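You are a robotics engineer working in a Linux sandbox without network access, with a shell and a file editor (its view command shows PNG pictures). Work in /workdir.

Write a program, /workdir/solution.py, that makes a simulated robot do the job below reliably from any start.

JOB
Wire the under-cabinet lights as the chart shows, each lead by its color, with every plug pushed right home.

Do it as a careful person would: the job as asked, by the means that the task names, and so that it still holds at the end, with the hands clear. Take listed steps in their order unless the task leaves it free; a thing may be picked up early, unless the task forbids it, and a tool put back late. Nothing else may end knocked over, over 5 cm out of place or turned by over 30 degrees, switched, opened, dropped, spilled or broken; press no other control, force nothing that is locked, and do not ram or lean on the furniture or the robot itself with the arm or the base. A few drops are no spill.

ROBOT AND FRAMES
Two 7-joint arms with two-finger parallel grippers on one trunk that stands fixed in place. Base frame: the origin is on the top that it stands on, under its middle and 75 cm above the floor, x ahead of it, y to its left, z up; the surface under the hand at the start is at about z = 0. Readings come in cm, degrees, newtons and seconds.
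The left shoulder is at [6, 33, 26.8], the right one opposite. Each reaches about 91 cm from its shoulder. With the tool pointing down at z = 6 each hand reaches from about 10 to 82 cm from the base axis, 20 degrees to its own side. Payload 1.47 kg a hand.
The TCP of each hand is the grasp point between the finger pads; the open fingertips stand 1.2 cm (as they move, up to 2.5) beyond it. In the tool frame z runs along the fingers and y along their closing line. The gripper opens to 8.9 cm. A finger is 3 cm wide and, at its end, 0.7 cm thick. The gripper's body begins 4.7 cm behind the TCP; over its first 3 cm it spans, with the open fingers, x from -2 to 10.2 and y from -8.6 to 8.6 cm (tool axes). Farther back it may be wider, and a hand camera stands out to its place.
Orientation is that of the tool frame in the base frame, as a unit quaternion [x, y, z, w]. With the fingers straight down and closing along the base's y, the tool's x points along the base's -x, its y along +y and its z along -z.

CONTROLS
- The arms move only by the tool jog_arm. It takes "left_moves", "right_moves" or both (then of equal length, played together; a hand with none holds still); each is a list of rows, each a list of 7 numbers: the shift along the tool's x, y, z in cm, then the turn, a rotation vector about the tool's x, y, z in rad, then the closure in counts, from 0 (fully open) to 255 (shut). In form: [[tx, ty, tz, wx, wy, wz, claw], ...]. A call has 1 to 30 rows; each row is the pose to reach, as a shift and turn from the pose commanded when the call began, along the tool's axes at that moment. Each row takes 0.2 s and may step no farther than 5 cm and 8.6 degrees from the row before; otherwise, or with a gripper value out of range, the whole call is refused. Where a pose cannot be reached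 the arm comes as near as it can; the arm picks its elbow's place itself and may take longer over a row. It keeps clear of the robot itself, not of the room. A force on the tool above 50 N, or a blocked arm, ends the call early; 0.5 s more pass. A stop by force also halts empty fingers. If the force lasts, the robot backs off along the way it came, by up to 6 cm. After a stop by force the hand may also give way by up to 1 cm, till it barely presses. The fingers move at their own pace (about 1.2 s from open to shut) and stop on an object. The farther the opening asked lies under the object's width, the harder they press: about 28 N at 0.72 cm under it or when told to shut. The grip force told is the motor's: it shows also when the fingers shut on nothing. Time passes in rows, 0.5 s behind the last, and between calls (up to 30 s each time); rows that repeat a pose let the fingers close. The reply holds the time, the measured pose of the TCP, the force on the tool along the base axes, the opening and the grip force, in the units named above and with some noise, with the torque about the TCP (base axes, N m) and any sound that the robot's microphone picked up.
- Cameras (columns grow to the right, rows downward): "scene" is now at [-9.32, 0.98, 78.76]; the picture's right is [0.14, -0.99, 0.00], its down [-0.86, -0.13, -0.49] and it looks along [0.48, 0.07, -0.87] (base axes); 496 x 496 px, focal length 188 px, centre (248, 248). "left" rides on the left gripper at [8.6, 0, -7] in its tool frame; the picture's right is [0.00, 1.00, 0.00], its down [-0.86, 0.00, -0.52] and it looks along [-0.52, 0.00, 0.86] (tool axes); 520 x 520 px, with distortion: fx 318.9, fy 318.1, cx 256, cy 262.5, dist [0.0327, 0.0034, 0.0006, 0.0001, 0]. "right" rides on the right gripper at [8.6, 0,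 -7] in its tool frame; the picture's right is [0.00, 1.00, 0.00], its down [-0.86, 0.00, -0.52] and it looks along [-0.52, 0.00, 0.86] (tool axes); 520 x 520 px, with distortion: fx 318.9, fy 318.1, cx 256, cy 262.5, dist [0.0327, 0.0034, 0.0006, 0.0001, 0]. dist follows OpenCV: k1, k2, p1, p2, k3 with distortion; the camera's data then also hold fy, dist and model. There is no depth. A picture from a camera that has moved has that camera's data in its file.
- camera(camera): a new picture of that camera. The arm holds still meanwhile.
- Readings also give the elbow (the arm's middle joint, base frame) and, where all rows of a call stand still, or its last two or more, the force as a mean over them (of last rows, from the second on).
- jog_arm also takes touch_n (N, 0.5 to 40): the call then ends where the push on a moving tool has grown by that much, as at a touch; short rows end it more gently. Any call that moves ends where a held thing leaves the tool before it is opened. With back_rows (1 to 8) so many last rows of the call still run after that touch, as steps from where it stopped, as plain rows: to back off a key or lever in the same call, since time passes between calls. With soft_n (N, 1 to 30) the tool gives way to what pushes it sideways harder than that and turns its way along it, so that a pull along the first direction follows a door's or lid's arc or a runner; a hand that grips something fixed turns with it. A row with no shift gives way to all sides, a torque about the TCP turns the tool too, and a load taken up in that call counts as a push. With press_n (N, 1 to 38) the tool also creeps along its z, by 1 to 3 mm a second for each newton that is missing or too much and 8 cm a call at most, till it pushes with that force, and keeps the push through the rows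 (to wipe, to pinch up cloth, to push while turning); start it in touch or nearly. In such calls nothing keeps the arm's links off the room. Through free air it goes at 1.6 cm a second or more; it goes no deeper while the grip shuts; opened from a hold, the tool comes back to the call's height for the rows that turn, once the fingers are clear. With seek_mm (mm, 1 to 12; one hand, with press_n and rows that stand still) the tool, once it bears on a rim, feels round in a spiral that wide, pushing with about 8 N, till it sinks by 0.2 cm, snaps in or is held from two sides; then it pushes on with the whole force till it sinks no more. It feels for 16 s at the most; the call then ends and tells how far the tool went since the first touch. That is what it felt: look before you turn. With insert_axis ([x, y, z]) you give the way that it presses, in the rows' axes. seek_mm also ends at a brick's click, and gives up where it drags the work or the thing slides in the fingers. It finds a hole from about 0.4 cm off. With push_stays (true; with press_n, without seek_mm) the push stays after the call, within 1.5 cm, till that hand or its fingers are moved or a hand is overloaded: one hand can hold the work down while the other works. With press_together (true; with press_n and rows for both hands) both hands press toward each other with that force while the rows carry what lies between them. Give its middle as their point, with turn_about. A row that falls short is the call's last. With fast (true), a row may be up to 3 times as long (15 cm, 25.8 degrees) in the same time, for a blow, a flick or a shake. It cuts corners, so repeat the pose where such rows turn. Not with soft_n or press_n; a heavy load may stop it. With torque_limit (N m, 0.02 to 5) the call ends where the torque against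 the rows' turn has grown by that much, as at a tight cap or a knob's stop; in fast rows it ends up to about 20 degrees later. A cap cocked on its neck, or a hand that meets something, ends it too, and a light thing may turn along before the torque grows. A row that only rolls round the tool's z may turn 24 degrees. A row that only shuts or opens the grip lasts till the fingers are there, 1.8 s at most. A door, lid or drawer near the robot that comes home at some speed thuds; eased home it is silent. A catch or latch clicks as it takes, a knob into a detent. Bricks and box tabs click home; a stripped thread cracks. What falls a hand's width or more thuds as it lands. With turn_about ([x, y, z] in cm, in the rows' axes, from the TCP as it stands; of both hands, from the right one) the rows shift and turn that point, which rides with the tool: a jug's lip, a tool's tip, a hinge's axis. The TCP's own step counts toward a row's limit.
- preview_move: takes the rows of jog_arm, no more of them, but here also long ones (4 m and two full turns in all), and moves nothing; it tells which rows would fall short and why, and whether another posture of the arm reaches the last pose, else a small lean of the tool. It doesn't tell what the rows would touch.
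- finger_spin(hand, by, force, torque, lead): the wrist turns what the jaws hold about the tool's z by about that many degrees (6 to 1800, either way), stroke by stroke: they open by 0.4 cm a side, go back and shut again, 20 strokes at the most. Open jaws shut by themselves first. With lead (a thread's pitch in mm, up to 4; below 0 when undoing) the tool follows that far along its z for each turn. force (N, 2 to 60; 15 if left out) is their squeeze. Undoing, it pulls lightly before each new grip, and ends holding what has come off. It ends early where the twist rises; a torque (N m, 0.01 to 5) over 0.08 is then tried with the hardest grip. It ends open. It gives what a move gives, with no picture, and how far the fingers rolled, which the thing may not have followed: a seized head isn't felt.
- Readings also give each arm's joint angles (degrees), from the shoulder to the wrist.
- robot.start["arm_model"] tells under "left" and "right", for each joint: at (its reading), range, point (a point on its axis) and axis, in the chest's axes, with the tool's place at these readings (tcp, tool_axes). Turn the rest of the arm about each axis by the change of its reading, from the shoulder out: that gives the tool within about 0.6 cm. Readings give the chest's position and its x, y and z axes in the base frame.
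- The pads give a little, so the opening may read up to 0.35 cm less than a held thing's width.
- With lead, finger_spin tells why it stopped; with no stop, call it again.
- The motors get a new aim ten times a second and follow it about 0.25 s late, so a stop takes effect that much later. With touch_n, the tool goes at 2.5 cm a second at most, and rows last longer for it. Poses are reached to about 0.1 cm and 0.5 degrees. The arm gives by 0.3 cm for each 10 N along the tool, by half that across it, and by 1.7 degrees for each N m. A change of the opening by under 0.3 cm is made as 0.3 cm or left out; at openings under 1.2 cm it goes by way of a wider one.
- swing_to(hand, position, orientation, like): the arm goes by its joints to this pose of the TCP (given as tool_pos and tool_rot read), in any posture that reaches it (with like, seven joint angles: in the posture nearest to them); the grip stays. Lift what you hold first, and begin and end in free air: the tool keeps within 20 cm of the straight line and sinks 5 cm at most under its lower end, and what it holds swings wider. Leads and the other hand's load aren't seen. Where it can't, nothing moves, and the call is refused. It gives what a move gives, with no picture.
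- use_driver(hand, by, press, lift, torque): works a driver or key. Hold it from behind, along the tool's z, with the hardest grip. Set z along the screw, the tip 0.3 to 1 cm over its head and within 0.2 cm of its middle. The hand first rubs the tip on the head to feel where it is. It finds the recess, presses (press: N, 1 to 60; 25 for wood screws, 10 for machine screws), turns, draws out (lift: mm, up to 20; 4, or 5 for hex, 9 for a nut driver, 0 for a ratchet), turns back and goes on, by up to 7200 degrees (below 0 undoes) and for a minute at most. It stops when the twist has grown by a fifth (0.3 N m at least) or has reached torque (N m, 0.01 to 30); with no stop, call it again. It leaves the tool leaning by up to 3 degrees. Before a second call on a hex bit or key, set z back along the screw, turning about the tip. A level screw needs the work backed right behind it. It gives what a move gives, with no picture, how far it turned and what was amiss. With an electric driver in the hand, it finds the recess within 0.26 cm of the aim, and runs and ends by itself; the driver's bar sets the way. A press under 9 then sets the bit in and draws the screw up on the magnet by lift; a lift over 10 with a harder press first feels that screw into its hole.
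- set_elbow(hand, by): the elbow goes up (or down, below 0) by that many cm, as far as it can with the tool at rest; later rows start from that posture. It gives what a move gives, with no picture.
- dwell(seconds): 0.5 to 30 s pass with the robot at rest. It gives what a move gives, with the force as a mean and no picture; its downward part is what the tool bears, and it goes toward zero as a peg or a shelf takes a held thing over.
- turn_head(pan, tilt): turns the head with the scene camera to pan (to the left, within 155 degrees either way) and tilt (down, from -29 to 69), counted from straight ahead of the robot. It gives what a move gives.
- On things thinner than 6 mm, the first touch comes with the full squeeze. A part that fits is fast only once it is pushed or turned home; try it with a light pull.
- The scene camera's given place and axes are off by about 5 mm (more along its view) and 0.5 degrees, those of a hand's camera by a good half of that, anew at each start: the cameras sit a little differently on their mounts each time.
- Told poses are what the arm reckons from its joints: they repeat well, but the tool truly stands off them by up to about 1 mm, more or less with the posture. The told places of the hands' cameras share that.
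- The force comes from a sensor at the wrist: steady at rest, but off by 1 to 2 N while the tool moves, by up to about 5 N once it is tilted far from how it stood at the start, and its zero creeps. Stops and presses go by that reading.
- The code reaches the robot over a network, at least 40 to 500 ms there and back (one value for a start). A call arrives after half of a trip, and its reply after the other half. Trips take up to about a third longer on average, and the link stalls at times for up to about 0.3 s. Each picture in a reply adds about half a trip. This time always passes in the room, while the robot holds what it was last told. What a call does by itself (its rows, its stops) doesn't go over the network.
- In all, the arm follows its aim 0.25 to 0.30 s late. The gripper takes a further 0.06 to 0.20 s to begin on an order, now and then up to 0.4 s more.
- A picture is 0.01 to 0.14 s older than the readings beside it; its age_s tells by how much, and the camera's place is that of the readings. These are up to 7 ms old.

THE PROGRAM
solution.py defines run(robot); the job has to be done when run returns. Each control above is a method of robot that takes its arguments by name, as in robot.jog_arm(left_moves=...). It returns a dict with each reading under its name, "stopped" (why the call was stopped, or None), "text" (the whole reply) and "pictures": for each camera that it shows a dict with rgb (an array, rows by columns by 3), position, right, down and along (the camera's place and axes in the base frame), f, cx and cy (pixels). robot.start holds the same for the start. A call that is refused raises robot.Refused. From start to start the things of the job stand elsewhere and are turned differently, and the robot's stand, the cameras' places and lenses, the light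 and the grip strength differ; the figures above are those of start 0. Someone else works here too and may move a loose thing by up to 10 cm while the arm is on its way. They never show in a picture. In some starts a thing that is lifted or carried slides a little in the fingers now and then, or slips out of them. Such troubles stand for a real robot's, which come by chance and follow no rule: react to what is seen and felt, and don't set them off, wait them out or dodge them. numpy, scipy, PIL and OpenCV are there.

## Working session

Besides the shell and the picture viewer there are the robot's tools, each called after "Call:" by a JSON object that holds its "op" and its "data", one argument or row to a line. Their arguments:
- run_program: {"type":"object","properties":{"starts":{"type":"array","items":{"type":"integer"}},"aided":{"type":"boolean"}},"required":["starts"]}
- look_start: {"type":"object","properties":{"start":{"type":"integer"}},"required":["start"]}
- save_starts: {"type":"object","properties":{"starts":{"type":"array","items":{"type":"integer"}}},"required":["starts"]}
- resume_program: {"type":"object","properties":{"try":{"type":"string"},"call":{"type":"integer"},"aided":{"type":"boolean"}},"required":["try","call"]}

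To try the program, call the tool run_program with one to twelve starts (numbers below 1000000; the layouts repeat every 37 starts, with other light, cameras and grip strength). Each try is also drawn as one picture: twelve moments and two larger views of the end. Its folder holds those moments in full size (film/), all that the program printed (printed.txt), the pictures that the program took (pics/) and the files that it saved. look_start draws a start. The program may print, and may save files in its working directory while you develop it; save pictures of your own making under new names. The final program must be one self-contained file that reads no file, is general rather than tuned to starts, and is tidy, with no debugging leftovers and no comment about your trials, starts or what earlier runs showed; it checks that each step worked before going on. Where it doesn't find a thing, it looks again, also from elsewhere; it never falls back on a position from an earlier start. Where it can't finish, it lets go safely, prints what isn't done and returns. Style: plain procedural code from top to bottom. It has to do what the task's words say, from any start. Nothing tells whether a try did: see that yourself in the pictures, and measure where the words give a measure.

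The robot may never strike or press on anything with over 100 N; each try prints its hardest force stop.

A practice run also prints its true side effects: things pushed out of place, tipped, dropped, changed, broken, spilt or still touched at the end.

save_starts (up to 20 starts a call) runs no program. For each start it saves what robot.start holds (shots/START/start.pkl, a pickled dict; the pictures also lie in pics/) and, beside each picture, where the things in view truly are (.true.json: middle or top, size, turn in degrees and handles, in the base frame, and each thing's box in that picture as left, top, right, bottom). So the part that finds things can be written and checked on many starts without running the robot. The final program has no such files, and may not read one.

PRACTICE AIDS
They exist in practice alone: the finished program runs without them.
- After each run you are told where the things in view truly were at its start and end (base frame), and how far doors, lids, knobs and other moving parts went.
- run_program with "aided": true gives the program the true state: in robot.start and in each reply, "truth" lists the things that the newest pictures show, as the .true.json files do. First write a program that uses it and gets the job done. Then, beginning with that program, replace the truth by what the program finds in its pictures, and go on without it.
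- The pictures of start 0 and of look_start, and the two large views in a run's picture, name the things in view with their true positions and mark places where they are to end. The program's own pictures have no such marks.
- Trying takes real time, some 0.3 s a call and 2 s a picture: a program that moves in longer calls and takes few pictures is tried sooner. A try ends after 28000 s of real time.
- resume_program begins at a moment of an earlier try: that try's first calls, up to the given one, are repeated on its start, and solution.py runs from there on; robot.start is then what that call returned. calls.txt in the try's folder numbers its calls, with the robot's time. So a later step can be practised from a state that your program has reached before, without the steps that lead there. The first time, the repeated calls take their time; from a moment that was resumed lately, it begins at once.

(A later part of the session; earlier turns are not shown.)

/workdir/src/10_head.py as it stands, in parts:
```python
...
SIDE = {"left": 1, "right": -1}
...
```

```bash
cd /workdir; cat src/70_act.py src/80_main.py dev/debug.py dev/lib.py dev/sl.sh
```

```text
# ---------------------------------------------------------------- handling a plug

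def look_closer(job, step):
    """Hover over a step's grip and work it out anew from a close picture; None if it is no longer there."""
    hand, plug = step["hand"], step["plug"]
    job["opening"][hand] = step["opening"]
    s, t, _ = to_rail(job["rail"], step["position"])
    beyond = to_rail(job["rail"], step["position"] + 8.6 * heading(step["yaw"]))[1] - max(t, -4.0)
    over = step["position"] - max(beyond, 0.0) * heading(job["rail"]["yaw"])
    if not move(job, hand, at_height(over, HOVER + 3), (step["yaw"], 0, 0), hold=2):
        return None
    table = map_table(job, [look(job, hand)], (s - 7, s + 7), (t - 7, t + 7), 0.05)
    if step["kind"] == "cord":
        across = patch(step["position"], step["yaw"], (-1.2, 1.2), (-0.9, 0.9))
        weights = lookup(table, table["maps"][plug["color"]], across)
        if 0.01 * weights.sum() < 0.5:
            return None
        return dict(step, position=(across * weights[..., None]).sum((0, 1)) / weights.sum())
    plugs = [p for color in range(len(COLORS)) for p in find_plugs(table, color)]
    for seen in plugs:
        if seen["color"] == plug["color"] and span(seen["position"] - plug["position"]) < 1.5:
            if abs(wrap(seen["yaw"] - plug["yaw"])) < 25:
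                return side_grip(job, table, plugs, seen) if step["kind"] == "side" else end_grip(job, plugs, seen)
    return None


def holds(job, hand, grip):
    return grip["widths"][0] < job["reading"][hand + "_grip_width"] < grip["widths"][1]


def take(job, hand, grip):
    """Come down on a grip by touch and shut the jaws. Tells whether they hold what they should."""
    position, angles = grip["position"], (grip["yaw"], 0, 0)
    if not (move(job, hand, at_height(position, 9.0), angles) and move(job, hand, at_height(position, 4.5), step=1.5, touch_n=6)):
        return False
    if not move(job, hand, at_height(position, grip["height"]), step=0.3, touch_n=3.5):
        z = job["aim"][hand][0][2]
        if z > (ON_TABLE if grip["kind"] == "cord" else OVER_CORDS) + 0.15:
            return False
        move(job, hand, at_height(position, min(z + 0.05, OVER_CORDS + 0.05)), angles)
    jaws(job, hand, SHUT)
    grip["height"] = job["reading"][hand + "_tool_pos"][2]
    return holds(job, hand, grip)


def let_go(job, hand, opening):
    """Open the jaws a little and draw the fingers straight up."""
    if job["opening"][hand] == SHUT:
        jaws(job, hand, opening)
    rise(job, hand, HOVER + 1)


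def set_down(job, hand, grip):
    """Lower what is held till it lies on the table, and let go."""
    if holds(job, hand, grip):
        move(job, hand, at_height(job["aim"][hand][0], grip["height"] + 0.1), step=0.6, touch_n=4)
    let_go(job, hand, grip["opening"])


def shift(job, step, grip):
    """Take what is gripped to a better place, low over the table."""
    hand = step["hand"]
    z = grip["height"] + 1.6
    if rise(job, hand, z, touch_n=12) and holds(job, hand, grip):
        move(job, hand, at_height(step["place"], z), touch_n=12)
    set_down(job, hand, grip)


def push_home(job, hand, home):
    """Push the held plug in till it bottoms. Tells whether it clicked, or stands as deep as it should."""
    move(job, hand, home - 0.3 * heading(job["rail"]["yaw"]), step=0.3, touch_n=5)
    heard = job["reading"]["text"]
    if not holds(job, hand, {"widths": (1.05, 1.4)}):
        return False
    move(job, hand, job["aim"][hand][0], hold=9, press_n=22, seek_mm=5, insert_axis=[1, 0, 0])
    heard += job["reading"]["text"]
    return "snap" in heard


def plug_in(job, step, grip):
    """Carry the gripped plug to its port and push it home; if that fails, lay it down in front."""
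    hand, port, angles = step["hand"], step["port"], (job["rail"]["yaw"], 0, 0)
    offset = (grip["height"] - PLUG_RADIUS + 0.05) * UP - GRIP_BACK * heading(angles[0])
    home, before = port_place(job, port) + offset, port_place(job, port, 2.2) + offset
    carried = (rise(job, hand, HOVER + 1, touch_n=12) and holds(job, hand, grip)
               and move(job, hand, at_height(before, HOVER + 1), angles, touch_n=12)
               and move(job, hand, before, step=1.0, touch_n=8) and holds(job, hand, grip))
    if carried and push_home(job, hand, home):
        job["filled"].add(port)
        let_go(job, hand, NARROW)
        return
    if carried:
        move(job, hand, before, angles, step=0.5)
        rise(job, hand, HOVER + 1)
        move(job, hand, at_height(port_place(job, port, 11.0), HOVER + 1), touch_n=12)
    set_down(job, hand, grip)


def do_step(job, step):
    hand = step["hand"]
    job["tried"].append(step)
    park(job, other(hand))
    grip = look_closer(job, step)
    if grip is None:
        return
    if not take(job, hand, grip):
        let_go(job, hand, step["opening"])
    elif "port" in step:
        plug_in(job, step, grip)
    else:
        shift(job, step, grip)


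# ---------------------------------------------------------------- the job

def study_rail(job):
    """Each hand in turn looks at the ports from several sides, and at the chart."""
    rail, views, charts = job["rail"], [], []
    facing = rail["yaw"] + 180
    for hand in SIDE:
        park(job, other(hand))
        s = min(range(-24, 25), key=lambda s: abs(span(from_rail(rail, s, -8.0) - shoulder(hand)) - 46))
        poses = [viewing_pose(from_rail(rail, s + ds * SIDE[hand], 0.0, PORT_Z), (facing + turn * SIDE[hand], pitch, 0), distance, below)
                 for ds, turn, pitch, distance, below in [(-10, 15, -35, 19, 10), (0, 45, -30, 20, 10), (0, 0, 0, 17, -5),
                                                          (0, -20, -30, 20, 10), (8, 0, -20, 26, 10)]]
        for pose in poses:
            if abs(wrist_turn(hand, pose[0], pose[1][0])) < 168 and move(job, hand, *pose, hold=2):
                views.append((hand, look(job, hand)))
        move(job, hand, *viewing_pose(from_rail(rail, 0.0, 20.0, 16.0), (facing, -15, 0), 36, 5), hold=1)
        charts.append((hand, look(job, hand)))
    park(job, hand)
    job["rail"], job["mount"], agreed = fit_rail(views, rail)
    readings = [read_chart(remount(picture, job["mount"][hand]), job["rail"]) for hand, picture in charts]
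    wiring = readings[0] or readings[1]
    job["ports"] = [[port for port, shown in enumerate(wiring) if shown == color] for color in range(len(COLORS))]


def survey(job):
    """Look at the whole table with both hands: its colors, and the plugs that lie on it."""
    rail = job["rail"]
    job["opening"] = {hand: OPEN for hand in SIDE}
    for hand in SIDE:
        rise(job, hand, HIGH)
    jog(job, {hand: (from_rail(rail, -22.0 * SIDE[hand], -9.0, HIGH + 2), (rail["yaw"], 0, 0)) for hand in SIDE}, hold=2)
    pictures = [look(job, hand) for hand in SIDE]
    for hand in SIDE:
        straighten(job, hand)
    table = map_table(job, pictures, (-55, 55), (-40, 6), 0.1)
    plugs = [plug for color, ports in enumerate(job["ports"])
             for plug in find_plugs(table, color)[:len(set(ports) - job["filled"])]]
    return table, plugs


def run(robot):
    job = {"robot": robot, "reading": robot.start, "opening": {hand: OPEN for hand in SIDE},
           "mount": {hand: np.zeros(6) for hand in SIDE}, "filled": set(), "tried": []}
    job["aim"] = {hand: measured(job, hand) for hand in SIDE}
    _, job["rail"] = rail_in_scene(robot.start["pictures"]["scene"])
    study_rail(job)
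    for _ in range(36):
        table, plugs = survey(job)
        step = choose_step(job, table, plugs)
        if step is None:
            break
        do_step(job, step)
    print("filled", sorted(job["filled"]))


# ======================= development only: logging
import pickle, time as _time
_L = []; _S = []; _N = {'pic': 0, 'call': 0}; _JOB = {}
def _log(*a):
    _L.append(' '.join(str(x) for x in a))
def _r(x, n=2): return np.round(np.asarray(x, float), n).tolist()
class _Robot:
    def __init__(self, robot): self.r = robot; self.start = robot.start; self.Refused = robot.Refused
    def __getattr__(self, name):
        def call(**k):
            _N['call'] += 1
            try: r = getattr(self.r, name)(**k)
            except self.Refused as e:
                _log('      #', _N['call'], name, 'REFUSED', e); raise
            if name == 'camera':
                _N['pic'] += 1; _N['truth'] = r.get('truth'); _log('      #', _N['call'], 'picture', _N['pic'], k['camera'])
            elif 'left_tool_pos' in r:
                for h in SIDE:
                    if h + '_moves' in k or k.get('hand') == h:
                        _log('      #', _N['call'], r['clock'], name[:5], h[0], _r(r[h + '_tool_pos']), 'F', r[h + '_wrist_force'], 'w', r[h + '_grip_width'], 'J', [round(j) for j in r[h + '_joint angles']],
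                             {a: b for a, b in k.items() if a in ('touch_n', 'press_n')} or '', (r['stopped'] or '')[:110], [l for l in r['text'].split('\n') if l.startswith('heard') or 'short' in l] or '')
            return r
        return call
def _wrap(name, before=None, after=None):
    f = globals()[name]
    def g(*a, **k):
        if before: before(*a, **k)
        r = f(*a, **k)
        if after: after(r, *a, **k)
        return r
    globals()[name] = g
def _state(job): return {k: (set(v) if isinstance(v, set) else list(v) if isinstance(v, list) else dict(v) if isinstance(v, dict) else v) for k, v in job.items() if k not in ('robot', 'reading')}
def _step(job, step):
    _log('STEP', _N['call'], round(job['reading']['clock']), COLORS[step['plug']['color']], step['kind'], step['hand'], _r(step['position'][:2], 1), round(step['yaw']), '->', step['port'] if 'port' in step else _r(step['place'][:2], 0), 'cost', round(step['cost'], 1), 'pic', _N['pic'])
def _truth(color, near):
    T = [t for t in _N.get('truth') or [] if t['name'] == COLORS[color] + ' plug']
    return min(T, key=lambda t: np.linalg.norm(t['centre'] - near), default=None)
def _closer(r, job, step):
    _S.append(('closer', _N['pic'], _state(job), step, r, _N.get('truth')))
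    t = _truth(step['plug']['color'], step['plug']['position'])
    if r is None: _log('  closer: NONE', job['reading']['stopped'] or '')
    elif t and step['kind'] != 'cord':
        p = r['plug']; _log('  closer: h', r['height'], 'score', round(p['score'], 2), 'err', _r(np.array([heading(p['yaw']), heading(p['yaw'] + 90), UP]) @ (p['position'] - t['centre'])), 'tilt', t['tilt'])
def _push(job, hand, *a):
    if _JOB.get('aided'):
        job['robot'].camera(camera=hand); p, an = measured(job, hand); color = job['tried'][-1]['plug']['color']; t = _truth(color, p)
        _S.append(('held', _N['pic'], _state(job), hand, (p, an), t))
        if t: _log('  held:', _r(np.array([heading(an[0]), heading(an[0] + 90), UP]) @ (t['centre'] - p)), 'z', t['centre'][2], 'tilt', t['tilt'], 'yaw', t['yaw'])
def _pushed(r, job, hand, home, *a):
    _log('  pushed:', r, _r(to_rail(job['rail'], job['aim'][hand][0]) - to_rail(job['rail'], home)), job['reading'][hand + '_grip_width'], '' if r else 'FAILED')
def _surveyed(r, job, *a):
    _JOB['job'] = job; _S.append(('survey', _N['pic'], _state(job), r[1], _N.get('truth'))); _log('SURVEY', _N['pic'], len(r[1]), 'loose', len(job['filled']), 'filled', '' if len(r[1]) + len(job['filled']) == 12 else 'MISSING')
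_wrap('do_step', _step); _wrap('look_closer', None, _closer); _wrap('push_home', _push, _pushed); _wrap('survey', None, _surveyed)
_wrap('take', None, lambda r, job, hand, grip: _log('  take:', r, round(grip['height'], 2), job['reading'][hand + '_grip_width'], '' if r else 'FAILED'))
_wrap('fit_rail', None, lambda r, *a: _log('RAIL', _r(r[0]['origin']), _r(r[0]['yaw']), {h: _r(m, 3) for h, m in r[1].items()}, r[2]))
_run = run
def run(robot):
    _JOB['aided'] = 'truth' in robot.start
    try: _run(_Robot(robot))
    finally:
        open('log.txt', 'w').write('\n'.join(_L) + '\n'); pickle.dump(_S, open('states.pkl', 'wb'))
        print('steps', sum(l.startswith('STEP') for l in _L), 'none', sum('NONE' in l for l in _L), 'failed', sum('FAILED' in l for l in _L))
import glob,pickle,sys,time
exec(''.join(open(f).read() for f in sorted(glob.glob('/workdir/src/*.py'))))
np.set_printoptions(precision=3,suppress=True,linewidth=170)
import json
import re,functools
USE_TOOL=True
@functools.cache
def tool_log(run):
    last={}; out={}
    for l in open(run+'/log.txt'):
        m=re.search(r'(?:jog_a|swing) ([lr]) (\[[^\]]*\])',l)
        if m: last[m[1]]=np.array(eval(m[2]))
        m=re.search(r'picture (\d+) (\w+)',l)
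        if m and m[2][0] in last: out[int(m[1])]=last[m[2][0]]
    return out
def load_pic(run,i,mount=None):
    fs=[f for f in sorted(glob.glob(run+'/pics/*.png'),key=lambda f:int(f.split('/')[-1].split('_')[0])) if not f.split('/')[-1].startswith('000')]
    f=fs[i-1]; d=json.load(open(f[:-4]+'.json')); hand='left' if 'left' in f else 'right'
    p={k:(np.array(v,float) if isinstance(v,list) else v) for k,v in d.items()}; p['rgb']=cv2.imread(f)[...,::-1].copy(); p['file']=f; p['hand']=hand
    p['tool']=(tool_log(run)[i],np.stack([p['right'],p['down'],p['along']],1)@CAMERA_AXES); p['fingers']=.16
    if mount: p=in_base_frame(p,np.r_[mount[hand],0,0,0][:9])
    return p
def mosaic(job,P,cell=.15,S=(-48,48),T=(-36,3)):
    pts=from_rail(job['rail'],*np.meshgrid(np.arange(*S,cell),np.arange(T[1],T[0],-cell)),.6); im=np.zeros(pts.shape[:2]+(3,),np.uint8); near=np.full(pts.shape[:2],1e9)
    for p in P:
        v=sample(p,p['rgb'],pts).astype(float); d=span(pts-p['position']); ok=(v.sum(2)>0)&(d<near); w=np.median(v[v.sum(2)>0],0)
        im[ok]=np.clip(v/w*175,0,255)[ok]; near[ok]=d[ok]
    def px(q):
        s,t,_=to_rail(job['rail'],q); return int((s-S[0])/cell),int((T[1]-t)/cell)
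    return im,px
#!/bin/bash
# short log: one line per step
grep -v '^      #' $1/log.txt | grep -v '^RAIL' | awk '/^STEP/{printf "\n%s",$0; next} /^SURVEY/{if ($7) printf " [MISSING pic %s]",$2; next} {printf " |%s",$0}' | sed 's/  */ /g; s/STEP //; s/closer: //; s/, /,/g; s/ cost [-0-9.]*//; s/score //; s/take: True/T/; s/pushed: True/OK/; s/ tilt 90//g; s/ yaw [-0-9.]*//'; echo
```

```bash
cd /workdir; cat dev/t_held4.py dev/held.py dev/t_seat.py dev/seq.py dev/first.py dev/pp.py dev/kin.py; ls runs; ls runs/010_start0 runs/010_start0/film; ls shots | head -50; nproc
```

```text
src=open('dev/t_held.py').read(); exec(src[:src.index('t0=time')])
def held_pose(picture, position, yaw, expected, prm):
    UF,UB,R,top,wp,d,ka,nt,UT=prm
    image = np.log(cv2.GaussianBlur(picture["rgb"].min(2).astype(np.float32), (0, 0), 0.7) + 100)
    rims=[(UF,R,np.linspace(35,top,7)),(UB,R,np.linspace(125,142,5)),(UT,.17,np.linspace(10,70,nt))]
    u,r,a=np.array([(u,r,side*a) for u,r,A in rims for a in np.radians(A) for side in (1,-1)]).T
    axes=np.array([heading(yaw),heading(yaw+90),UP])
    def score(x):
        ahead, up, pitch = x[:, :, None]
        c, s = np.cos(np.radians(pitch)), np.sin(np.radians(pitch))
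        vals=[]
        for k in (d,-d):
            uu=u+np.sign(u)*k*ka; v=(r+k)*np.sin(a); w=-(r+k)*np.cos(a)
            vals.append(sample(picture,image,position+np.stack([ahead+uu*c-w*s,v+0*c,up+uu*s+w*c],-1)@axes))
        contrast=(np.clip(vals[0]-vals[1],0,None)**.6).mean(1)
        rest=expected[1]+1.3*np.abs(s[:,0])
        return contrast/max(contrast.max(),1e-6)-wp*np.hypot(ahead[:,0]-expected[0],up[:,0]-rest)-.001*np.abs(pitch[:,0])
    g=np.stack(np.meshgrid(np.arange(-.4,2.2,.06),expected[1]+np.arange(-.4,1.1,.075),np.arange(-24,30,1.5))).reshape(3,-1)
    sc=score(g); return g[:,sc.argmax()],sc.max()
BAD=[('start0',49),('start0',57),('start0',61),('start25',26),('start25',82),('start13',33)]
D=[d for d in D if (d[6],d[7]) not in BAD]
for prm in [(1.3,-1.2,.58,90,.25,.04,.6,0,2.3),(1.3,-1.2,.58,90,.25,.04,.6,3,2.27),(1.3,-1.2,.58,70,.25,.04,1.5,3,2.27),(1.3,-1.2,.58,90,.25,.04,1.5,3,2.27),(1.3,-1.2,.58,90,.15,.04,1.5,3,2.27),(1.3,-1.2,.58,90,.25,.025,2,3,2.27),(1.3,-1.2,.58,90,.25,.04,1.5,6,2.27),(1.35,-1.25,.55,90,.25,.04,1.5,3,2.3)]: ev(prm)
exec(open('dev/lib.py').read())
def held_cases(pat):
    out=[]
    for run in sorted(glob.glob(pat)):
        for e in pickle.load(open(run+'/states.pkl','rb')):
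            if e[0]=='held' and e[5] is not None:
                job=e[2]; p,an=e[4]; t=e[5]; rel=np.array([heading(an[0]),heading(an[0]+90),UP])@(t['centre']-p)
                if np.linalg.norm(rel)<4: out.append((run,e[1],job,p,an,t,rel))
    return out
if __name__=='__main__' and sys.argv[0].endswith('held.py'):
    C=held_cases('runs/010_*'); print(len(C), C[0][5]); ims=[]
    C.sort(key=lambda c:c[5]['tilt']); pick=C[:12]+C[20:-20:5][:16]+C[-12:]
    for run,i,job,p,an,t,rel in pick:
        pic=load_pic(run,i,job['mount']); u,v=project(pic,p+[0.45,0,-2.1]).astype(int)
        im=np.clip(pic['rgb']*(170/np.percentile(pic['rgb'],75)),0,255).astype(np.uint8)[v-75:v+65,u-35:u+35]
        im=cv2.resize(im,None,fx=2.7,fy=2.7,interpolation=cv2.INTER_CUBIC); cv2.putText(im,f"{t['tilt']} {rel[0]:.1f} {rel[2]:.1f}",(3,15),0,.5,(255,255,0),1); ims.append(im)
    while len(ims)%10: ims.append(ims[0]*0)
    cv2.imwrite('dev/m1.png',np.vstack([np.hstack(ims[i:i+10]) for i in range(0,len(ims),10)])[...,::-1]); print(u,v)
exec(open('dev/lib.py').read())
def plug_gap(picture, shown, rail, port):
    t, s = np.meshgrid(np.arange(-2.4, 1.0, 0.05), np.arange(-3.0, 3.0, 0.05))
    points = from_rail(rail, PORT_S[port] + s, t, PORT_Z)
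    own = cv2.blur(sample(picture, shown, points), (1, 15))
    across = np.where(np.abs(s[:, 0]) < 0.8, own[:, 8:24].mean(1), 0)
    if across.max() < 0.6: return None
    middle = np.flatnonzero(across > 0.9*across.max()).mean()
    i=int(round(middle))
    front = t[0, 24] + 0.05 * np.minimum.accumulate(np.clip(own[i, 24:] / across.max(), 0, 1)).sum()
    logs = cv2.blur(np.log(sample(picture, picture["rgb"], points) + 20.0), (2, 9))
    steps = np.linalg.norm(logs[:, 2:] - logs[:, :-2], axis=2)[np.abs(s[:, 0] - s[i, 0]) > 0.85]
    e=np.sqrt(steps).mean(0)
    e=np.where(np.abs(t[0,1:-1])<.7,e,0)
    return t[0,1:-1][e.argmax()] - front, t[0,1:-1][e.argmax()], across.max()
CAL=pickle.load(open('dev/cal010.pkl','rb')); R=[]; ims=[]
for run in sorted(CAL):
    rail,mount=CAL[run]; SV=[e for e in pickle.load(open(run+'/states.pkl','rb')) if e[0]=='survey']
    for e in SV[2::2]:
        job=e[2]; P=[load_pic(run,e[1]-i,mount) for i in range(2)]; M=[color_maps(p['rgb']) for p in P]
        for port in job['filled']:
            c=[k for k in range(6) if port in job['ports'][k]][0]; home=from_rail(rail,PORT_S[port],-1.35,4.2)
            k=int(np.argmin([span(p['position']-home) for p in P])); 
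            T=[t for t in e[4] if t['name']==COLORS[c]+' plug' and np.linalg.norm(t['centre']-home)<1.5]
            r=plug_gap(P[k],np.ascontiguousarray(M[k][...,c]),rail,port); tr=41.15-T[0]['centre'][0] if T else -1
            if r is None: print('absent',run,e[1],port,tr); continue
            R.append((tr,*r,c,port))
            if (tr>.12 or r[0]>.12) and len(ims)<48:
                g=patch(home,rail['yaw'],(-4,2.5),(-1.2,1.2),.05); v=sample(P[k],P[k]['rgb'],g).transpose(1,0,2)[::-1,::-1]; v=cv2.resize(np.clip(v*(170/np.percentile(P[k]['rgb'],75)),0,255).astype(np.uint8),None,fx=2.4,fy=2.4); cv2.putText(v,'%.2f %.2f'%(tr,r[0]),(2,290),0,.5,(0,0,0),2); cv2.putText(v,'%s:%d %.2f'%(run[14:],e[1],r[1]),(2,306),0,.45,(0,0,0),1); ims.append(v)
R=np.array(R); H=R[R[:,0]<.12]; print(len(H),'home gap',np.percentile(H[:,1],[0,1,50,90,99,100]),'body',np.percentile(H[:,3],[0,1,10,50]),'edge',np.percentile(H[:,2],[0,1,50,99,100]))
for c in np.unique(H[:,4]): h=H[H[:,4]==c]; print(COLORS[int(c)],h[:,1].mean().round(2),h[:,1].std().round(2),h[:,1].max().round(2))
print(R[R[:,0]>.12][:,:2].T)
while len(ims)%16: ims.append(ims[0]*0)
cv2.imwrite('dev/m1.png',np.vstack([np.hstack(ims[i:i+16]) for i in range(0,len(ims),16)])[...,::-1])
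exec(open('dev/lib.py').read())
run=sys.argv[1]; S=pickle.load(open(run+'/states.pkl','rb')); a,b=(int(x) for x in sys.argv[2:4]) if len(sys.argv)>2 else (0,999)
ims=[]
for k,e in enumerate(S):
    if e[0]!='survey' or not a<=e[1]<=b: continue
    job=e[2]; n=job.get('n_survey',2); im,px=mosaic(job,[load_pic(run,e[1]-i,job['mount']) for i in range(n)])
    for p in e[3]: cv2.circle(im,px(p['position']+3*heading(p['yaw'])),2,(255,255,255),-1)
    nxt=[x for x in S[k+1:k+2] if x[0]=='closer']; txt=str(e[1])
    if nxt:
        st=nxt[0][3]; g=st['place'] if 'place' in st else from_rail(job['rail'],PORT_S[st['port']],-1)
        cv2.arrowedLine(im,px(st['position']),px(g),(0,255,255),1,tipLength=.05); txt+=f" {COLORS[st['plug']['color']]} {st['kind']} {st['hand']}"
    cv2.putText(im,txt,(4,im.shape[0]-6),0,.55,(0,0,0),2); ims.append(im)
ims=ims[:21]
while len(ims)%3: ims.append(ims[0]*0)
cv2.imwrite('dev/m1.png',np.vstack([np.hstack(ims[i:i+3]) for i in range(0,len(ims),3)])[...,::-1])
exec(open('dev/lib.py').read())
ims=[]; k=int(sys.argv[1])
for run in sys.argv[2:]:
    S=[e for e in pickle.load(open(run+'/states.pkl','rb')) if e[0]=='survey']; e=S[k]; job=e[2]
    im,px=mosaic(job,[load_pic(run,e[1]-i,job['mount']) for i in range(job.get('n_survey',2))],cell=.12,S=(-52,52),T=(-34,3)); cv2.putText(im,run[5:]+' y%.0f'%job['rail']['origin'][1],(4,im.shape[0]-6),0,.55,(0,0,0),2); ims.append(im)
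while len(ims)%2: ims.append(ims[0]*0)
cv2.imwrite('dev/m1.png',np.vstack([np.hstack(ims[i:i+2]) for i in range(0,len(ims),2)])[...,::-1])
exec(open('dev/lib.py').read())
ims=[]
for a in sys.argv[2:]:
    run,ids=a.split(':'); run=glob.glob('runs/'+run)[0]
    for i in ids.split(','):
        im=load_pic(run,int(i))['rgb']; im=np.clip(im*(170/np.percentile(im,75)),0,255).astype(np.uint8)[::-1,::-1].copy(); cv2.putText(im,run[5:]+':'+i,(5,20),0,.6,(255,0,0),2); ims.append(im)
n=int(sys.argv[1])
while len(ims)%n: ims.append(ims[0]*0)
cv2.imwrite('dev/m1.png',np.vstack([np.hstack(ims[i:i+n]) for i in range(0,len(ims),n)])[...,::-1])
import pickle,numpy as np
from scipy.spatial.transform import Rotation as Rot
from scipy.optimize import least_squares
st=pickle.load(open('shots/20/start.pkl','rb')); M=st['arm_model']; C=np.array(st['chest position'])
def down(yaw=0,pitch=0,roll=0):
    return Rot.from_euler('ZYX',[yaw,-pitch,roll],degrees=True).as_matrix()@np.diag([-1.,1,-1])
def fk(h,q):
    m=M[h]; R=np.eye(3); t=np.zeros(3); pts=[]
    for a,p,ax,qq in zip(m['at'],m['point'],m['axis'],q):
        p=np.array(p); pts.append(R@p+t+C)
        r=Rot.from_rotvec(np.array(ax)/np.linalg.norm(ax)*np.radians(qq-a)).as_matrix()
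        t=t+R@(p-r@p); R=R@r
    return R@np.array(m['tcp'])+t+C,R@np.array(m['tool_axes']).T,np.array(pts)
def ik(h,p,R,q0,ew=0):
    lo,hi=np.array(M[h]['range']).T
    def f(q):
        a,b,P=fk(h,q); return np.r_[a-p,30*Rot.from_matrix(b@R.T).as_rotvec(),ew*(P[3,2]-70)]
    s=least_squares(f,np.clip(q0,lo+3,hi-3),bounds=(lo+2,hi-2)); return s.x,np.linalg.norm(s.fun[:6])
def chartd(P):
    pts=np.vstack([np.linspace(P[i],P[i+1],10) for i in range(1,6)])
    ridge=np.array([[x,-30,26.5] for x in np.linspace(22,80,60)])
    return np.linalg.norm(pts[:,None]-ridge,axis=2).min()
if __name__=='__main__':
  np.set_printoptions(precision=0,suppress=True,linewidth=150)
  for h,q0 in(('right',[20,50,0,60,0,60,-70]),('left',[30,50,0,60,0,60,120])):
    for x in (84,75,68,60,40,20):
        for roll in range(0,61,5):
            R=down(-90,0,roll); p=np.array([x,-8.5+1.0,4.2])-R@[-0,0,2.]
            q,e=ik(h,p,R,q0,.002)
            if e<.05:
                P=fk(h,q)[2]; print(h,x,roll,q,P[3],P[4],round(chartd(P),1)); 
                if x>70:
                    R=down(-90,0,roll+10); q,e=ik(h,np.array([x,-8.5+1.0,4.2])-R@[-0,0,2.],R,q,.002);P=fk(h,q)[2]; print('  +10',q,P[3],P[4],round(chartd(P),1))
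                break
        else: print(h,x,'no',e)
003_start0
004_start0
005_start0
006_start0
007_start0
008_start13
008_start16
008_start25
008_start3
008_start8
008_start9
009_start3
010_start0
010_start13
010_start16
010_start25
010_start3
010_start31
010_start8
010_start9
runs/010_start0:
calls.txt
film
film.png
log.txt
pics
printed.txt
solution.py
states.pkl

runs/010_start0/film:
00_0s.png
01_39s.png
02_70s.png
03_108s.png
04_144s.png
05_202s.png
06_251s.png
07_353s.png
08_439s.png
09_626s.png
10_736s.png
11_839s.png
0
1
10
11
12
13
14
15
16
17
18
19
2
20
21
22
23
24
25
26
27
28
29
3
30
31
32
33
34
35
36
4
5
6
7
8
9
2
```

View /workdir/start0/pics/000_scene.png

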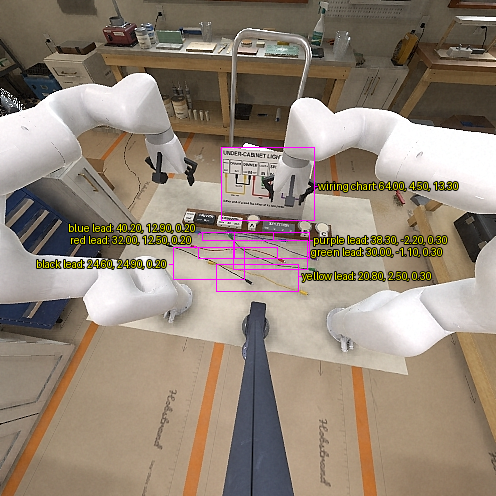

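```bash
cd /workdir; python3 dev/first.py 0 runs/010_*; cp dev/m1.png dev/m2.png; python3 dev/first.py -1 runs/010_*; bash dev/sl.sh runs/010_start0 | cut -c1-220
```

```text
35 64 blue ends left [39.2,33.8] 0 -> [32.0,39.0] pic 14 | h 2.62 0.95 err [-0.18,0.06,0.0] | T 2.76 4.48 
52 97 purple ends left [40.6,18.2] 0 -> [29.0,14.0] pic 17 | h 2.62 0.94 err [-0.28,0.05,0.0] | T 2.87 4.56 
68 128 blue ends right [40.6,-1.7] 0 -> [27.0,3.0] pic 20 | h 2.62 0.94 err [-0.14,-0.02,0.0] | T 2.83 1.2 
84 161 black side left [29.7,44.8] 78 -> 1 pic 23 | h 2.62 0.92 err [0.03,-0.07,0.0] | T 2.63 1.24 | held: [0.55,0.04,-1.96] z 4.4 | OK [-0.01,0.14,-0.04] 1.24 
103 207 black cord right [20.4,11.0] 64 -> [16.0,17.0] pic 27 | take: False 2.62 2.36 FAILED
114 226 black cord left [20.4,11.1] 245 -> [30.0,12.0] pic 30 | take: False 2.62 2.44 FAILED
125 247 purple side right [32.9,-24.4] -120 -> 11 pic 33 | h 2.62 0.93 err [33.34,21.46,0.0] | T 2.52 1.24 | held: [0.71,0.01,-1.95] z 4.2 | OK [0.03,0.03,0.04] 1.24 
144 287 purple side right [29.9,9.0] 90 -> 9 pic 37 | h 2.95 0.91 err [0.04,0.11,0.0] | T 2.96 1.24 | held: [0.42,0.04,-2.27] z 4.3 tilt 95 | OK [-0.05,0.27,-0.22] 1.24 
163 333 black cord right [20.4,11.0] 65 -> [16.0,17.0] pic 41 | T 2.54 0.32 
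179 363 black cord right [17.0,15.0] 45 -> [30.0,11.0] pic 44 | T 2.53 0.28 
195 397 black side left [27.0,6.7] -129 -> 3 pic 47 | h 2.62 0.91 err [0.21,-0.06,0.0] | T 2.55 1.24 | held: [0.36,-0.01,-1.92] z 4.3 | OK [-0.0,0.34,0.02] 1.24 
215 444 red side left [30.1,-7.3] -114 -> 6 pic 51 | h 2.95 0.9 err [0.11,-0.16,0.0] | T 2.95 1.24 | held: [0.32,-0.02,-2.28] z 4.3 | OK [0.04,0.37,0.03] 1.24 
234 489 red side right [30.4,32.0] 97 -> 4 pic 55 | h 2.62 0.93 err [0.0,0.15,0.0] | T 2.52 1.2 | held: [0.48,0.03,-1.88] z 4.3 | OK [-0.02,0.22,0.04] 1.2 
254 536 yellow side right [26.4,18.7] 130 -> 2 pic 59 | h 2.95 0.93 err [0.06,0.05,0.0] tilt 89 | T 2.98 1.2 | held: [0.47,0.03,-2.33] z 4.3 tilt 89 | OK [0.04,0.25,0.09] 1.2 
273 582 yellow side left [20.2,-8.6] -109 -> 0 pic 63 | h 2.62 0.93 err [0.07,-0.14,0.0] | T 2.65 1.2 | held: [0.4,-0.02,-1.97] z 4.4 | OK [-0.0,0.25,0.01] 1.2 
293 643 blue side right [32.3,-6.2] 173 -> 8 pic 67 | h 2.95 0.85 err [-0.14,0.05,-0.5] tilt 106 | T 2.92 1.2 | held: [0.38,0.01,-1.83] z 4.7 tilt 107 | pushed: False [-0.1,0.16,0.55] 1.2 FAILED
319 700 blue cord left [37.8,11.0] 270 -> [18.0,2.0] pic 71 | T 2.62 0.28 
335 736 green side left [28.7,-22.8] -69 -> 7 pic 74 | h 2.62 0.93 err [0.04,-0.17,0.0] | T 2.64 1.24 | held: [0.44,0.04,-2.0] z 4.3 | OK [0.04,0.22,-0.03] 1.24 
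355 785 blue side right [30.3,-13.4] 144 -> 10 pic 78 | h 2.95 0.93 err [0.07,-0.01,0.0] | T 3.03 1.2 | held: [0.6,0.05,-2.44] z 4.4 tilt 91 | pushed: False [0.19,0.48,0.69] 0.0 FAILED
```

View /workdir/dev/m2.png

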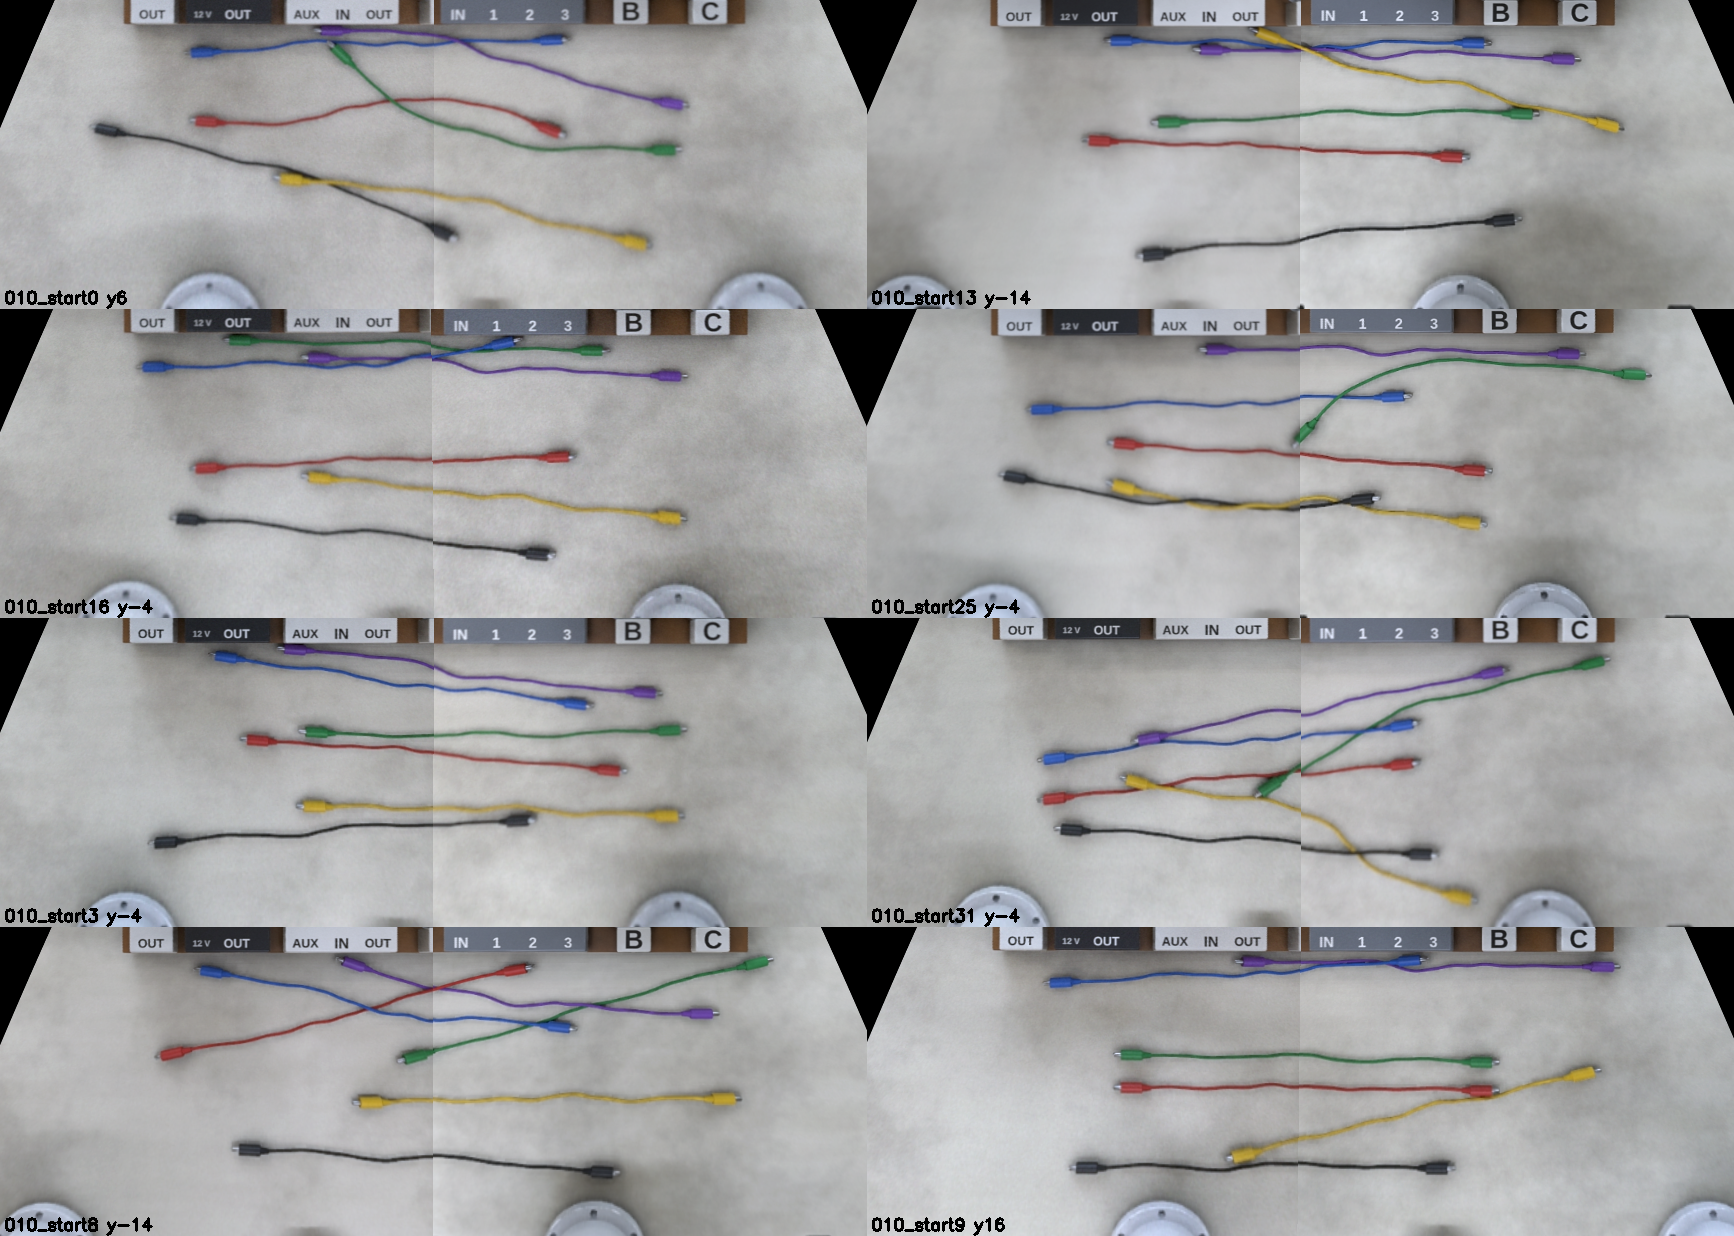

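View /workdir/dev/m1.png

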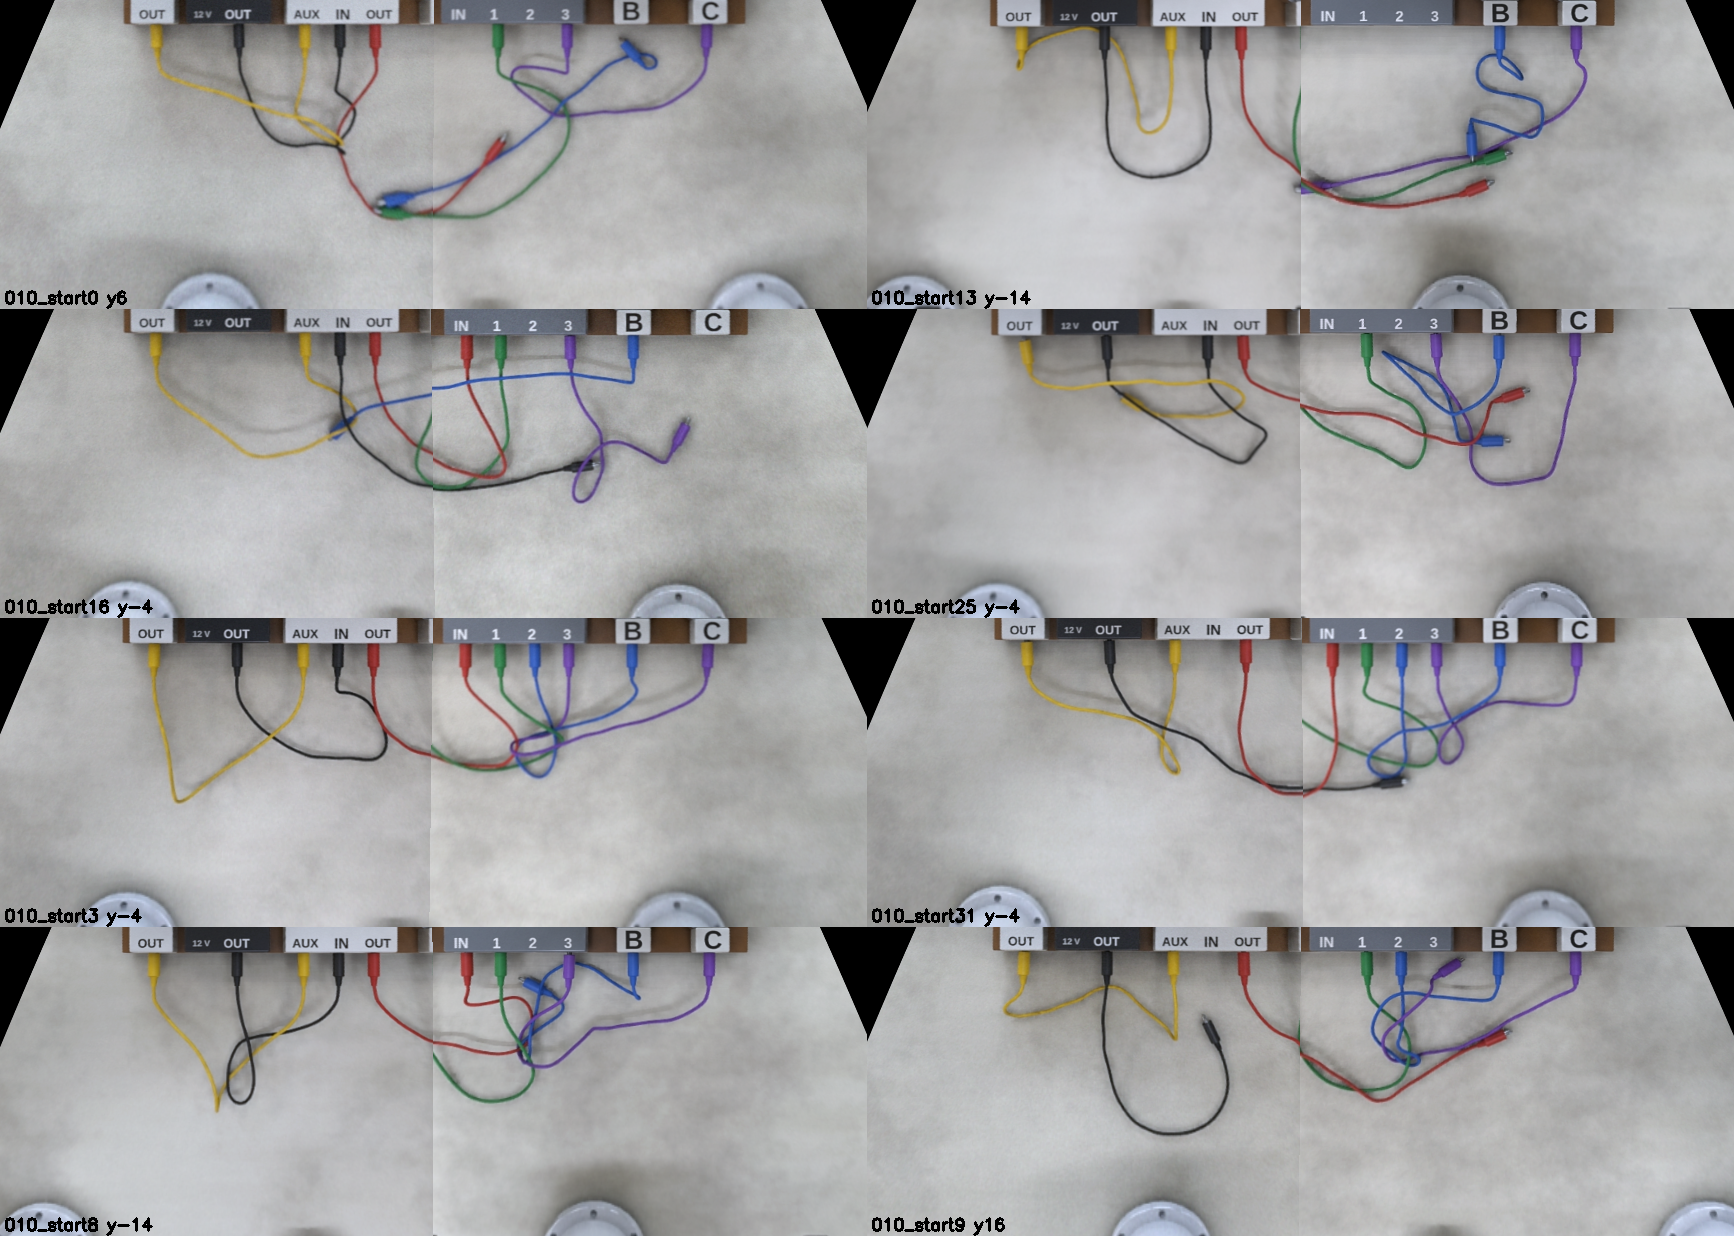

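```bash
cd /workdir; cat > dev/t_mount.py <<'E'
exec(open('dev/lib.py').read())
R=[]
for k in range(37):
    st=pickle.load(open(f'shots/{k}/start.pkl','rb'))
    for h in SIDE:
        p=st['pictures'][h]; A=Rotation.from_quat(st[h+'_tool_rot']).as_matrix()
        R.append(np.r_[A.T@(np.array(p['position'])-st[h+'_tool_pos']), A.T@p['along'], A.T@p['right'],p['f']])
R=np.array(R); print(R.min(0)); print(R.max(0)); print(st.keys()); print(type(st['left_tool_pos']), st['left_tool_rot'])
E
python3 dev/t_mount.py; sed -n 95,150p runs/010_start0/log.txt | cut -c1-230; sed -n 1,12p runs/010_start0/calls.txt | cut -c1-200
```

```text
[  8.476  -0.165  -7.02   -0.518  -0.003   0.855  -0.003   1.     -0.003 318.9  ]
[  8.774   0.16   -6.94   -0.515   0.003   0.857   0.002   1.      0.004 318.9  ]
dict_keys(['stopped', 'text', 'clock', 'left_tool_pos', 'left_tool_rot', 'left_wrist_force', 'left_wrist_torque', 'left_grip_width', 'left_finger_force', 'left_joint angles', 'left_elbow', 'right_tool_pos', 'right_tool_rot', 'right_wrist_force', 'right_wrist_torque', 'right_grip_width', 'right_finger_force', 'right_joint angles', 'right_elbow', 'chest position', 'chest axes', 'head pan, tilt', 'pictures', 'arm_model'])
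<class 'list'> [0.001, 1.0, 0.0, 0.0]
      # 79 154.9 jog_a r [27.42, 3.07, 2.88] F [0.3, -0.2, 0.1] w 5.8 J [42, 13, 16, 140, -8, 28, 65]   
      # 80 156.2 jog_a r [27.34, 3.01, 11.51] F [0.1, -0.1, 0.1] w 5.8 J [41, 0, 18, 137, 0, 42, 59]   
      # 81 158.0 jog_a r [27.27, 3.08, 30.03] F [0.5, -0.4, 0.5] w 8.88 J [44, -12, 14, 118, 3, 74, 57]   
      # 82 160.9 jog_a l [33.4, 28.03, 32.1] F [0.2, 0.1, 0.3] w 8.88 J [14, -40, -3, 136, -2, 84, 12]   
      # 82 160.9 jog_a r [33.31, -15.89, 32.03] F [0.1, -0.8, 0.3] w 8.88 J [35, -31, -2, 130, -1, 80, 33]   
      # 83 picture 22 left
      # 84 picture 23 right
SURVEY 23 12 loose 0 filled 
STEP 84 161 black side left [29.7, 44.8] 78 -> 1 cost 4.6 pic 23
      # 85 166.5 jog_a r [33.06, -59.79, 30.02] F [0.7, -0.5, 0.0] w 8.88 J [15, -32, -48, 124, -23, 80, -4]   
      # 86 169.5 jog_a l [29.83, 44.7, 13.5] F [0.4, 0.1, 0.1] w 2.4 J [-19, -36, -8, 164, -6, 51, 56]   
      # 87 picture 24 left
  closer: h 2.62 score 0.92 err [0.03, -0.07, 0.0] tilt 90
      # 88 170.9 jog_a l [29.89, 44.75, 8.98] F [0.2, 0.1, 0.0] w 2.4 J [-19, -27, -9, 168, -6, 39, 56]   
      # 89 173.4 jog_a l [29.89, 44.78, 4.47] F [0.2, -0.1, 0.2] w 2.4 J [-18, -16, -10, 170, -6, 26, 55] {'touch_n': 6}  
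      # 90 175.4 jog_a l [29.94, 44.77, 2.64] F [0.0, -0.1, -0.1] w 2.4 J [-18, -11, -10, 170, -5, 21, 55] {'touch_n': 3.5}  
      # 91 177.3 jog_a l [29.94, 44.76, 2.63] F [0.1, -0.2, 0.0] w 1.24 J [-18, -11, -10, 170, -5, 21, 55]   
  take: True 2.63 1.24 
      # 92 181.5 jog_a l [29.86, 44.75, 11.49] F [0.3, -0.2, -0.3] w 1.24 J [-18, -32, -10, 166, -7, 46, 57] {'touch_n': 12}  
      # 93 189.2 jog_a l [38.43, 29.34, 11.57] F [0.3, 0.3, -0.1] w 1.24 J [12, -18, -6, 155, -3, 42, 8] {'touch_n': 12}  
      # 94 192.0 jog_a l [38.55, 29.36, 6.36] F [0.4, -0.1, 0.0] w 1.24 J [13, -8, -7, 158, -2, 30, 7] {'touch_n': 8}  
      # 95 picture 25 left
  held: [0.55, 0.04, -1.96] z 4.4 tilt 90 yaw -90.0
      # 96 194.2 jog_a l [39.7, 29.48, 6.2] F [-0.4, 2.2, -0.8] w 1.24 J [13, -6, -7, 155, -1, 30, 7] {'touch_n': 5} stopped in row 7 (left hand): the force on the tool changed by as much as was asked; the commanded pose now li 
      # 97 197.8 jog_a l [40.75, 29.5, 6.24] F [-0.9, 0.5, 0.4] w 1.24 J [13, -3, -7, 151, 0, 34, 5] {'press_n': 22} stopped in row 10 (left hand): it sank and bears again, or is held from two sides; the commanded pose is now t ['
  pushed: True [-0.01, 0.14, -0.04] 1.24 
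      # 98 199.5 jog_a l [40.75, 29.5, 6.23] F [0.0, 0.1, 0.2] w 2.4 J [13, -3, -7, 151, 0, 34, 5]   
      # 99 200.6 jog_a l [40.73, 29.51, 11.48] F [0.2, -0.5, 0.1] w 2.4 J [12, -11, -7, 149, -1, 45, 6]   
      # 100 202.4 jog_a l [40.76, 29.52, 29.99] F [-0.2, -0.1, 0.0] w 8.88 J [12, -23, -5, 127, -2, 78, 7]   
      # 101 206.7 jog_a l [33.44, 28.07, 32.01] F [0.2, -0.3, 0.1] w 8.88 J [12, -40, -1, 136, -1, 84, 11]   
      # 101 206.7 jog_a r [33.5, -15.97, 31.94] F [0.1, 0.0, 0.1] w 8.88 J [34, -31, -2, 130, -1, 80, 33]   
      # 102 picture 26 left
      # 103 picture 27 right
SURVEY 27 11 loose 1 filled 
STEP 103 207 black cord right [20.4, 11.0] 64 -> [16.0, 17.0] cost 1.3 pic 27
      # 104 211.0 jog_a l [32.91, 59.92, 30.06] F [0.2, 0.0, 0.0] w 8.88 J [-3, -24, -35, 124, -14, 77, -12]   
      # 105 214.1 jog_a r [20.63, 10.89, 13.28] F [0.5, -0.2, -0.2] w 2.36 J [56, 6, 16, 127, -3, 47, 10]   
      # 106 picture 28 right
      # 107 215.4 jog_a r [20.31, 11.04, 8.78] F [0.2, 0.0, 0.1] w 2.36 J [56, 11, 16, 129, -5, 40, 12]   
      # 108 217.8 jog_a r [20.39, 11.08, 4.33] F [0.6, 0.2, 0.2] w 2.36 J [57, 17, 15, 130, -9, 34, 14] {'touch_n': 6}  
      # 109 220.1 jog_a r [20.35, 11.06, 2.83] F [0.1, -0.5, 0.9] w 2.36 J [57, 20, 14, 130, -10, 31, 15] {'touch_n': 3.5} stopped in row 7 (right hand): the force on the tool changed by as much as was asked; the commanded pose no
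  take: False 2.62 2.36 FAILED
      # 110 221.3 jog_a r [20.32, 11.03, 11.5] F [0.5, -0.3, -0.1] w 2.36 J [55, 8, 18, 128, -4, 44, 11]   
      # 111 223.0 jog_a r [20.32, 10.98, 29.98] F [0.4, 0.0, -0.4] w 8.84 J [53, -3, 19, 109, 0, 75, 8]   
      # 112 225.9 jog_a l [33.51, 28.04, 31.99] F [0.1, 0.3, 0.2] w 8.88 J [12, -40, -1, 136, -1, 84, 11]   
      # 112 225.9 jog_a r [33.4, -15.97, 31.95] F [0.4, -0.1, -0.3] w 8.84 J [32, -31, 0, 130, 0, 80, 32]   
      # 113 picture 29 left
      # 114 picture 30 right
SURVEY 30 11 loose 1 filled 
STEP 114 226 black cord left [20.4, 11.1] 245 -> [30.0, 12.0] cost 1.4 pic 30
      # 115 230.5 jog_a r [33.01, -59.92, 29.88] F [0.4, 0.0, 0.0] w 8.84 J [12, -30, -46, 123, -21, 79, -6]   
      # 116 234.4 jog_a l [20.56, 11.06, 13.47] F [0.2, 0.0, 0.3] w 2.44 J [55, -36, 2, 165, 1, 51, -60]   
      # 117 picture 31 left
      # 118 235.7 jog_a l [20.38, 11.17, 8.98] F [0.4, -0.2, -0.2] w 2.44 J [55, -28, 2, 169, 1, 40, -60]   
      # 119 238.2 jog_a l [20.37, 11.16, 4.52] F [0.0, -0.3, 0.1] w 2.44 J [55, -17, 2, 171, 1, 27, -60] {'touch_n': 6}  
      # 120 240.4 jog_a l [20.37, 11.13, 2.84] F [-0.4, 0.4, 1.7] w 2.44 J [55, -12, 3, 171, 1, 22, -59] {'touch_n': 3.5} stopped in row 7 (left hand): the force on the tool changed by as much as was asked; the commanded pose now 
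1 3.9 s jog_arm
2 7.1 s jog_arm
3 9.9 s jog_arm
4 10.1 s camera
5 12.3 s jog_arm
6 12.4 s camera
7 15.5 s jog_arm
8 15.7 s camera
9 18.2 s jog_arm
10 18.3 s camera
11 20.2 s jog_arm
12 20.3 s camera
```

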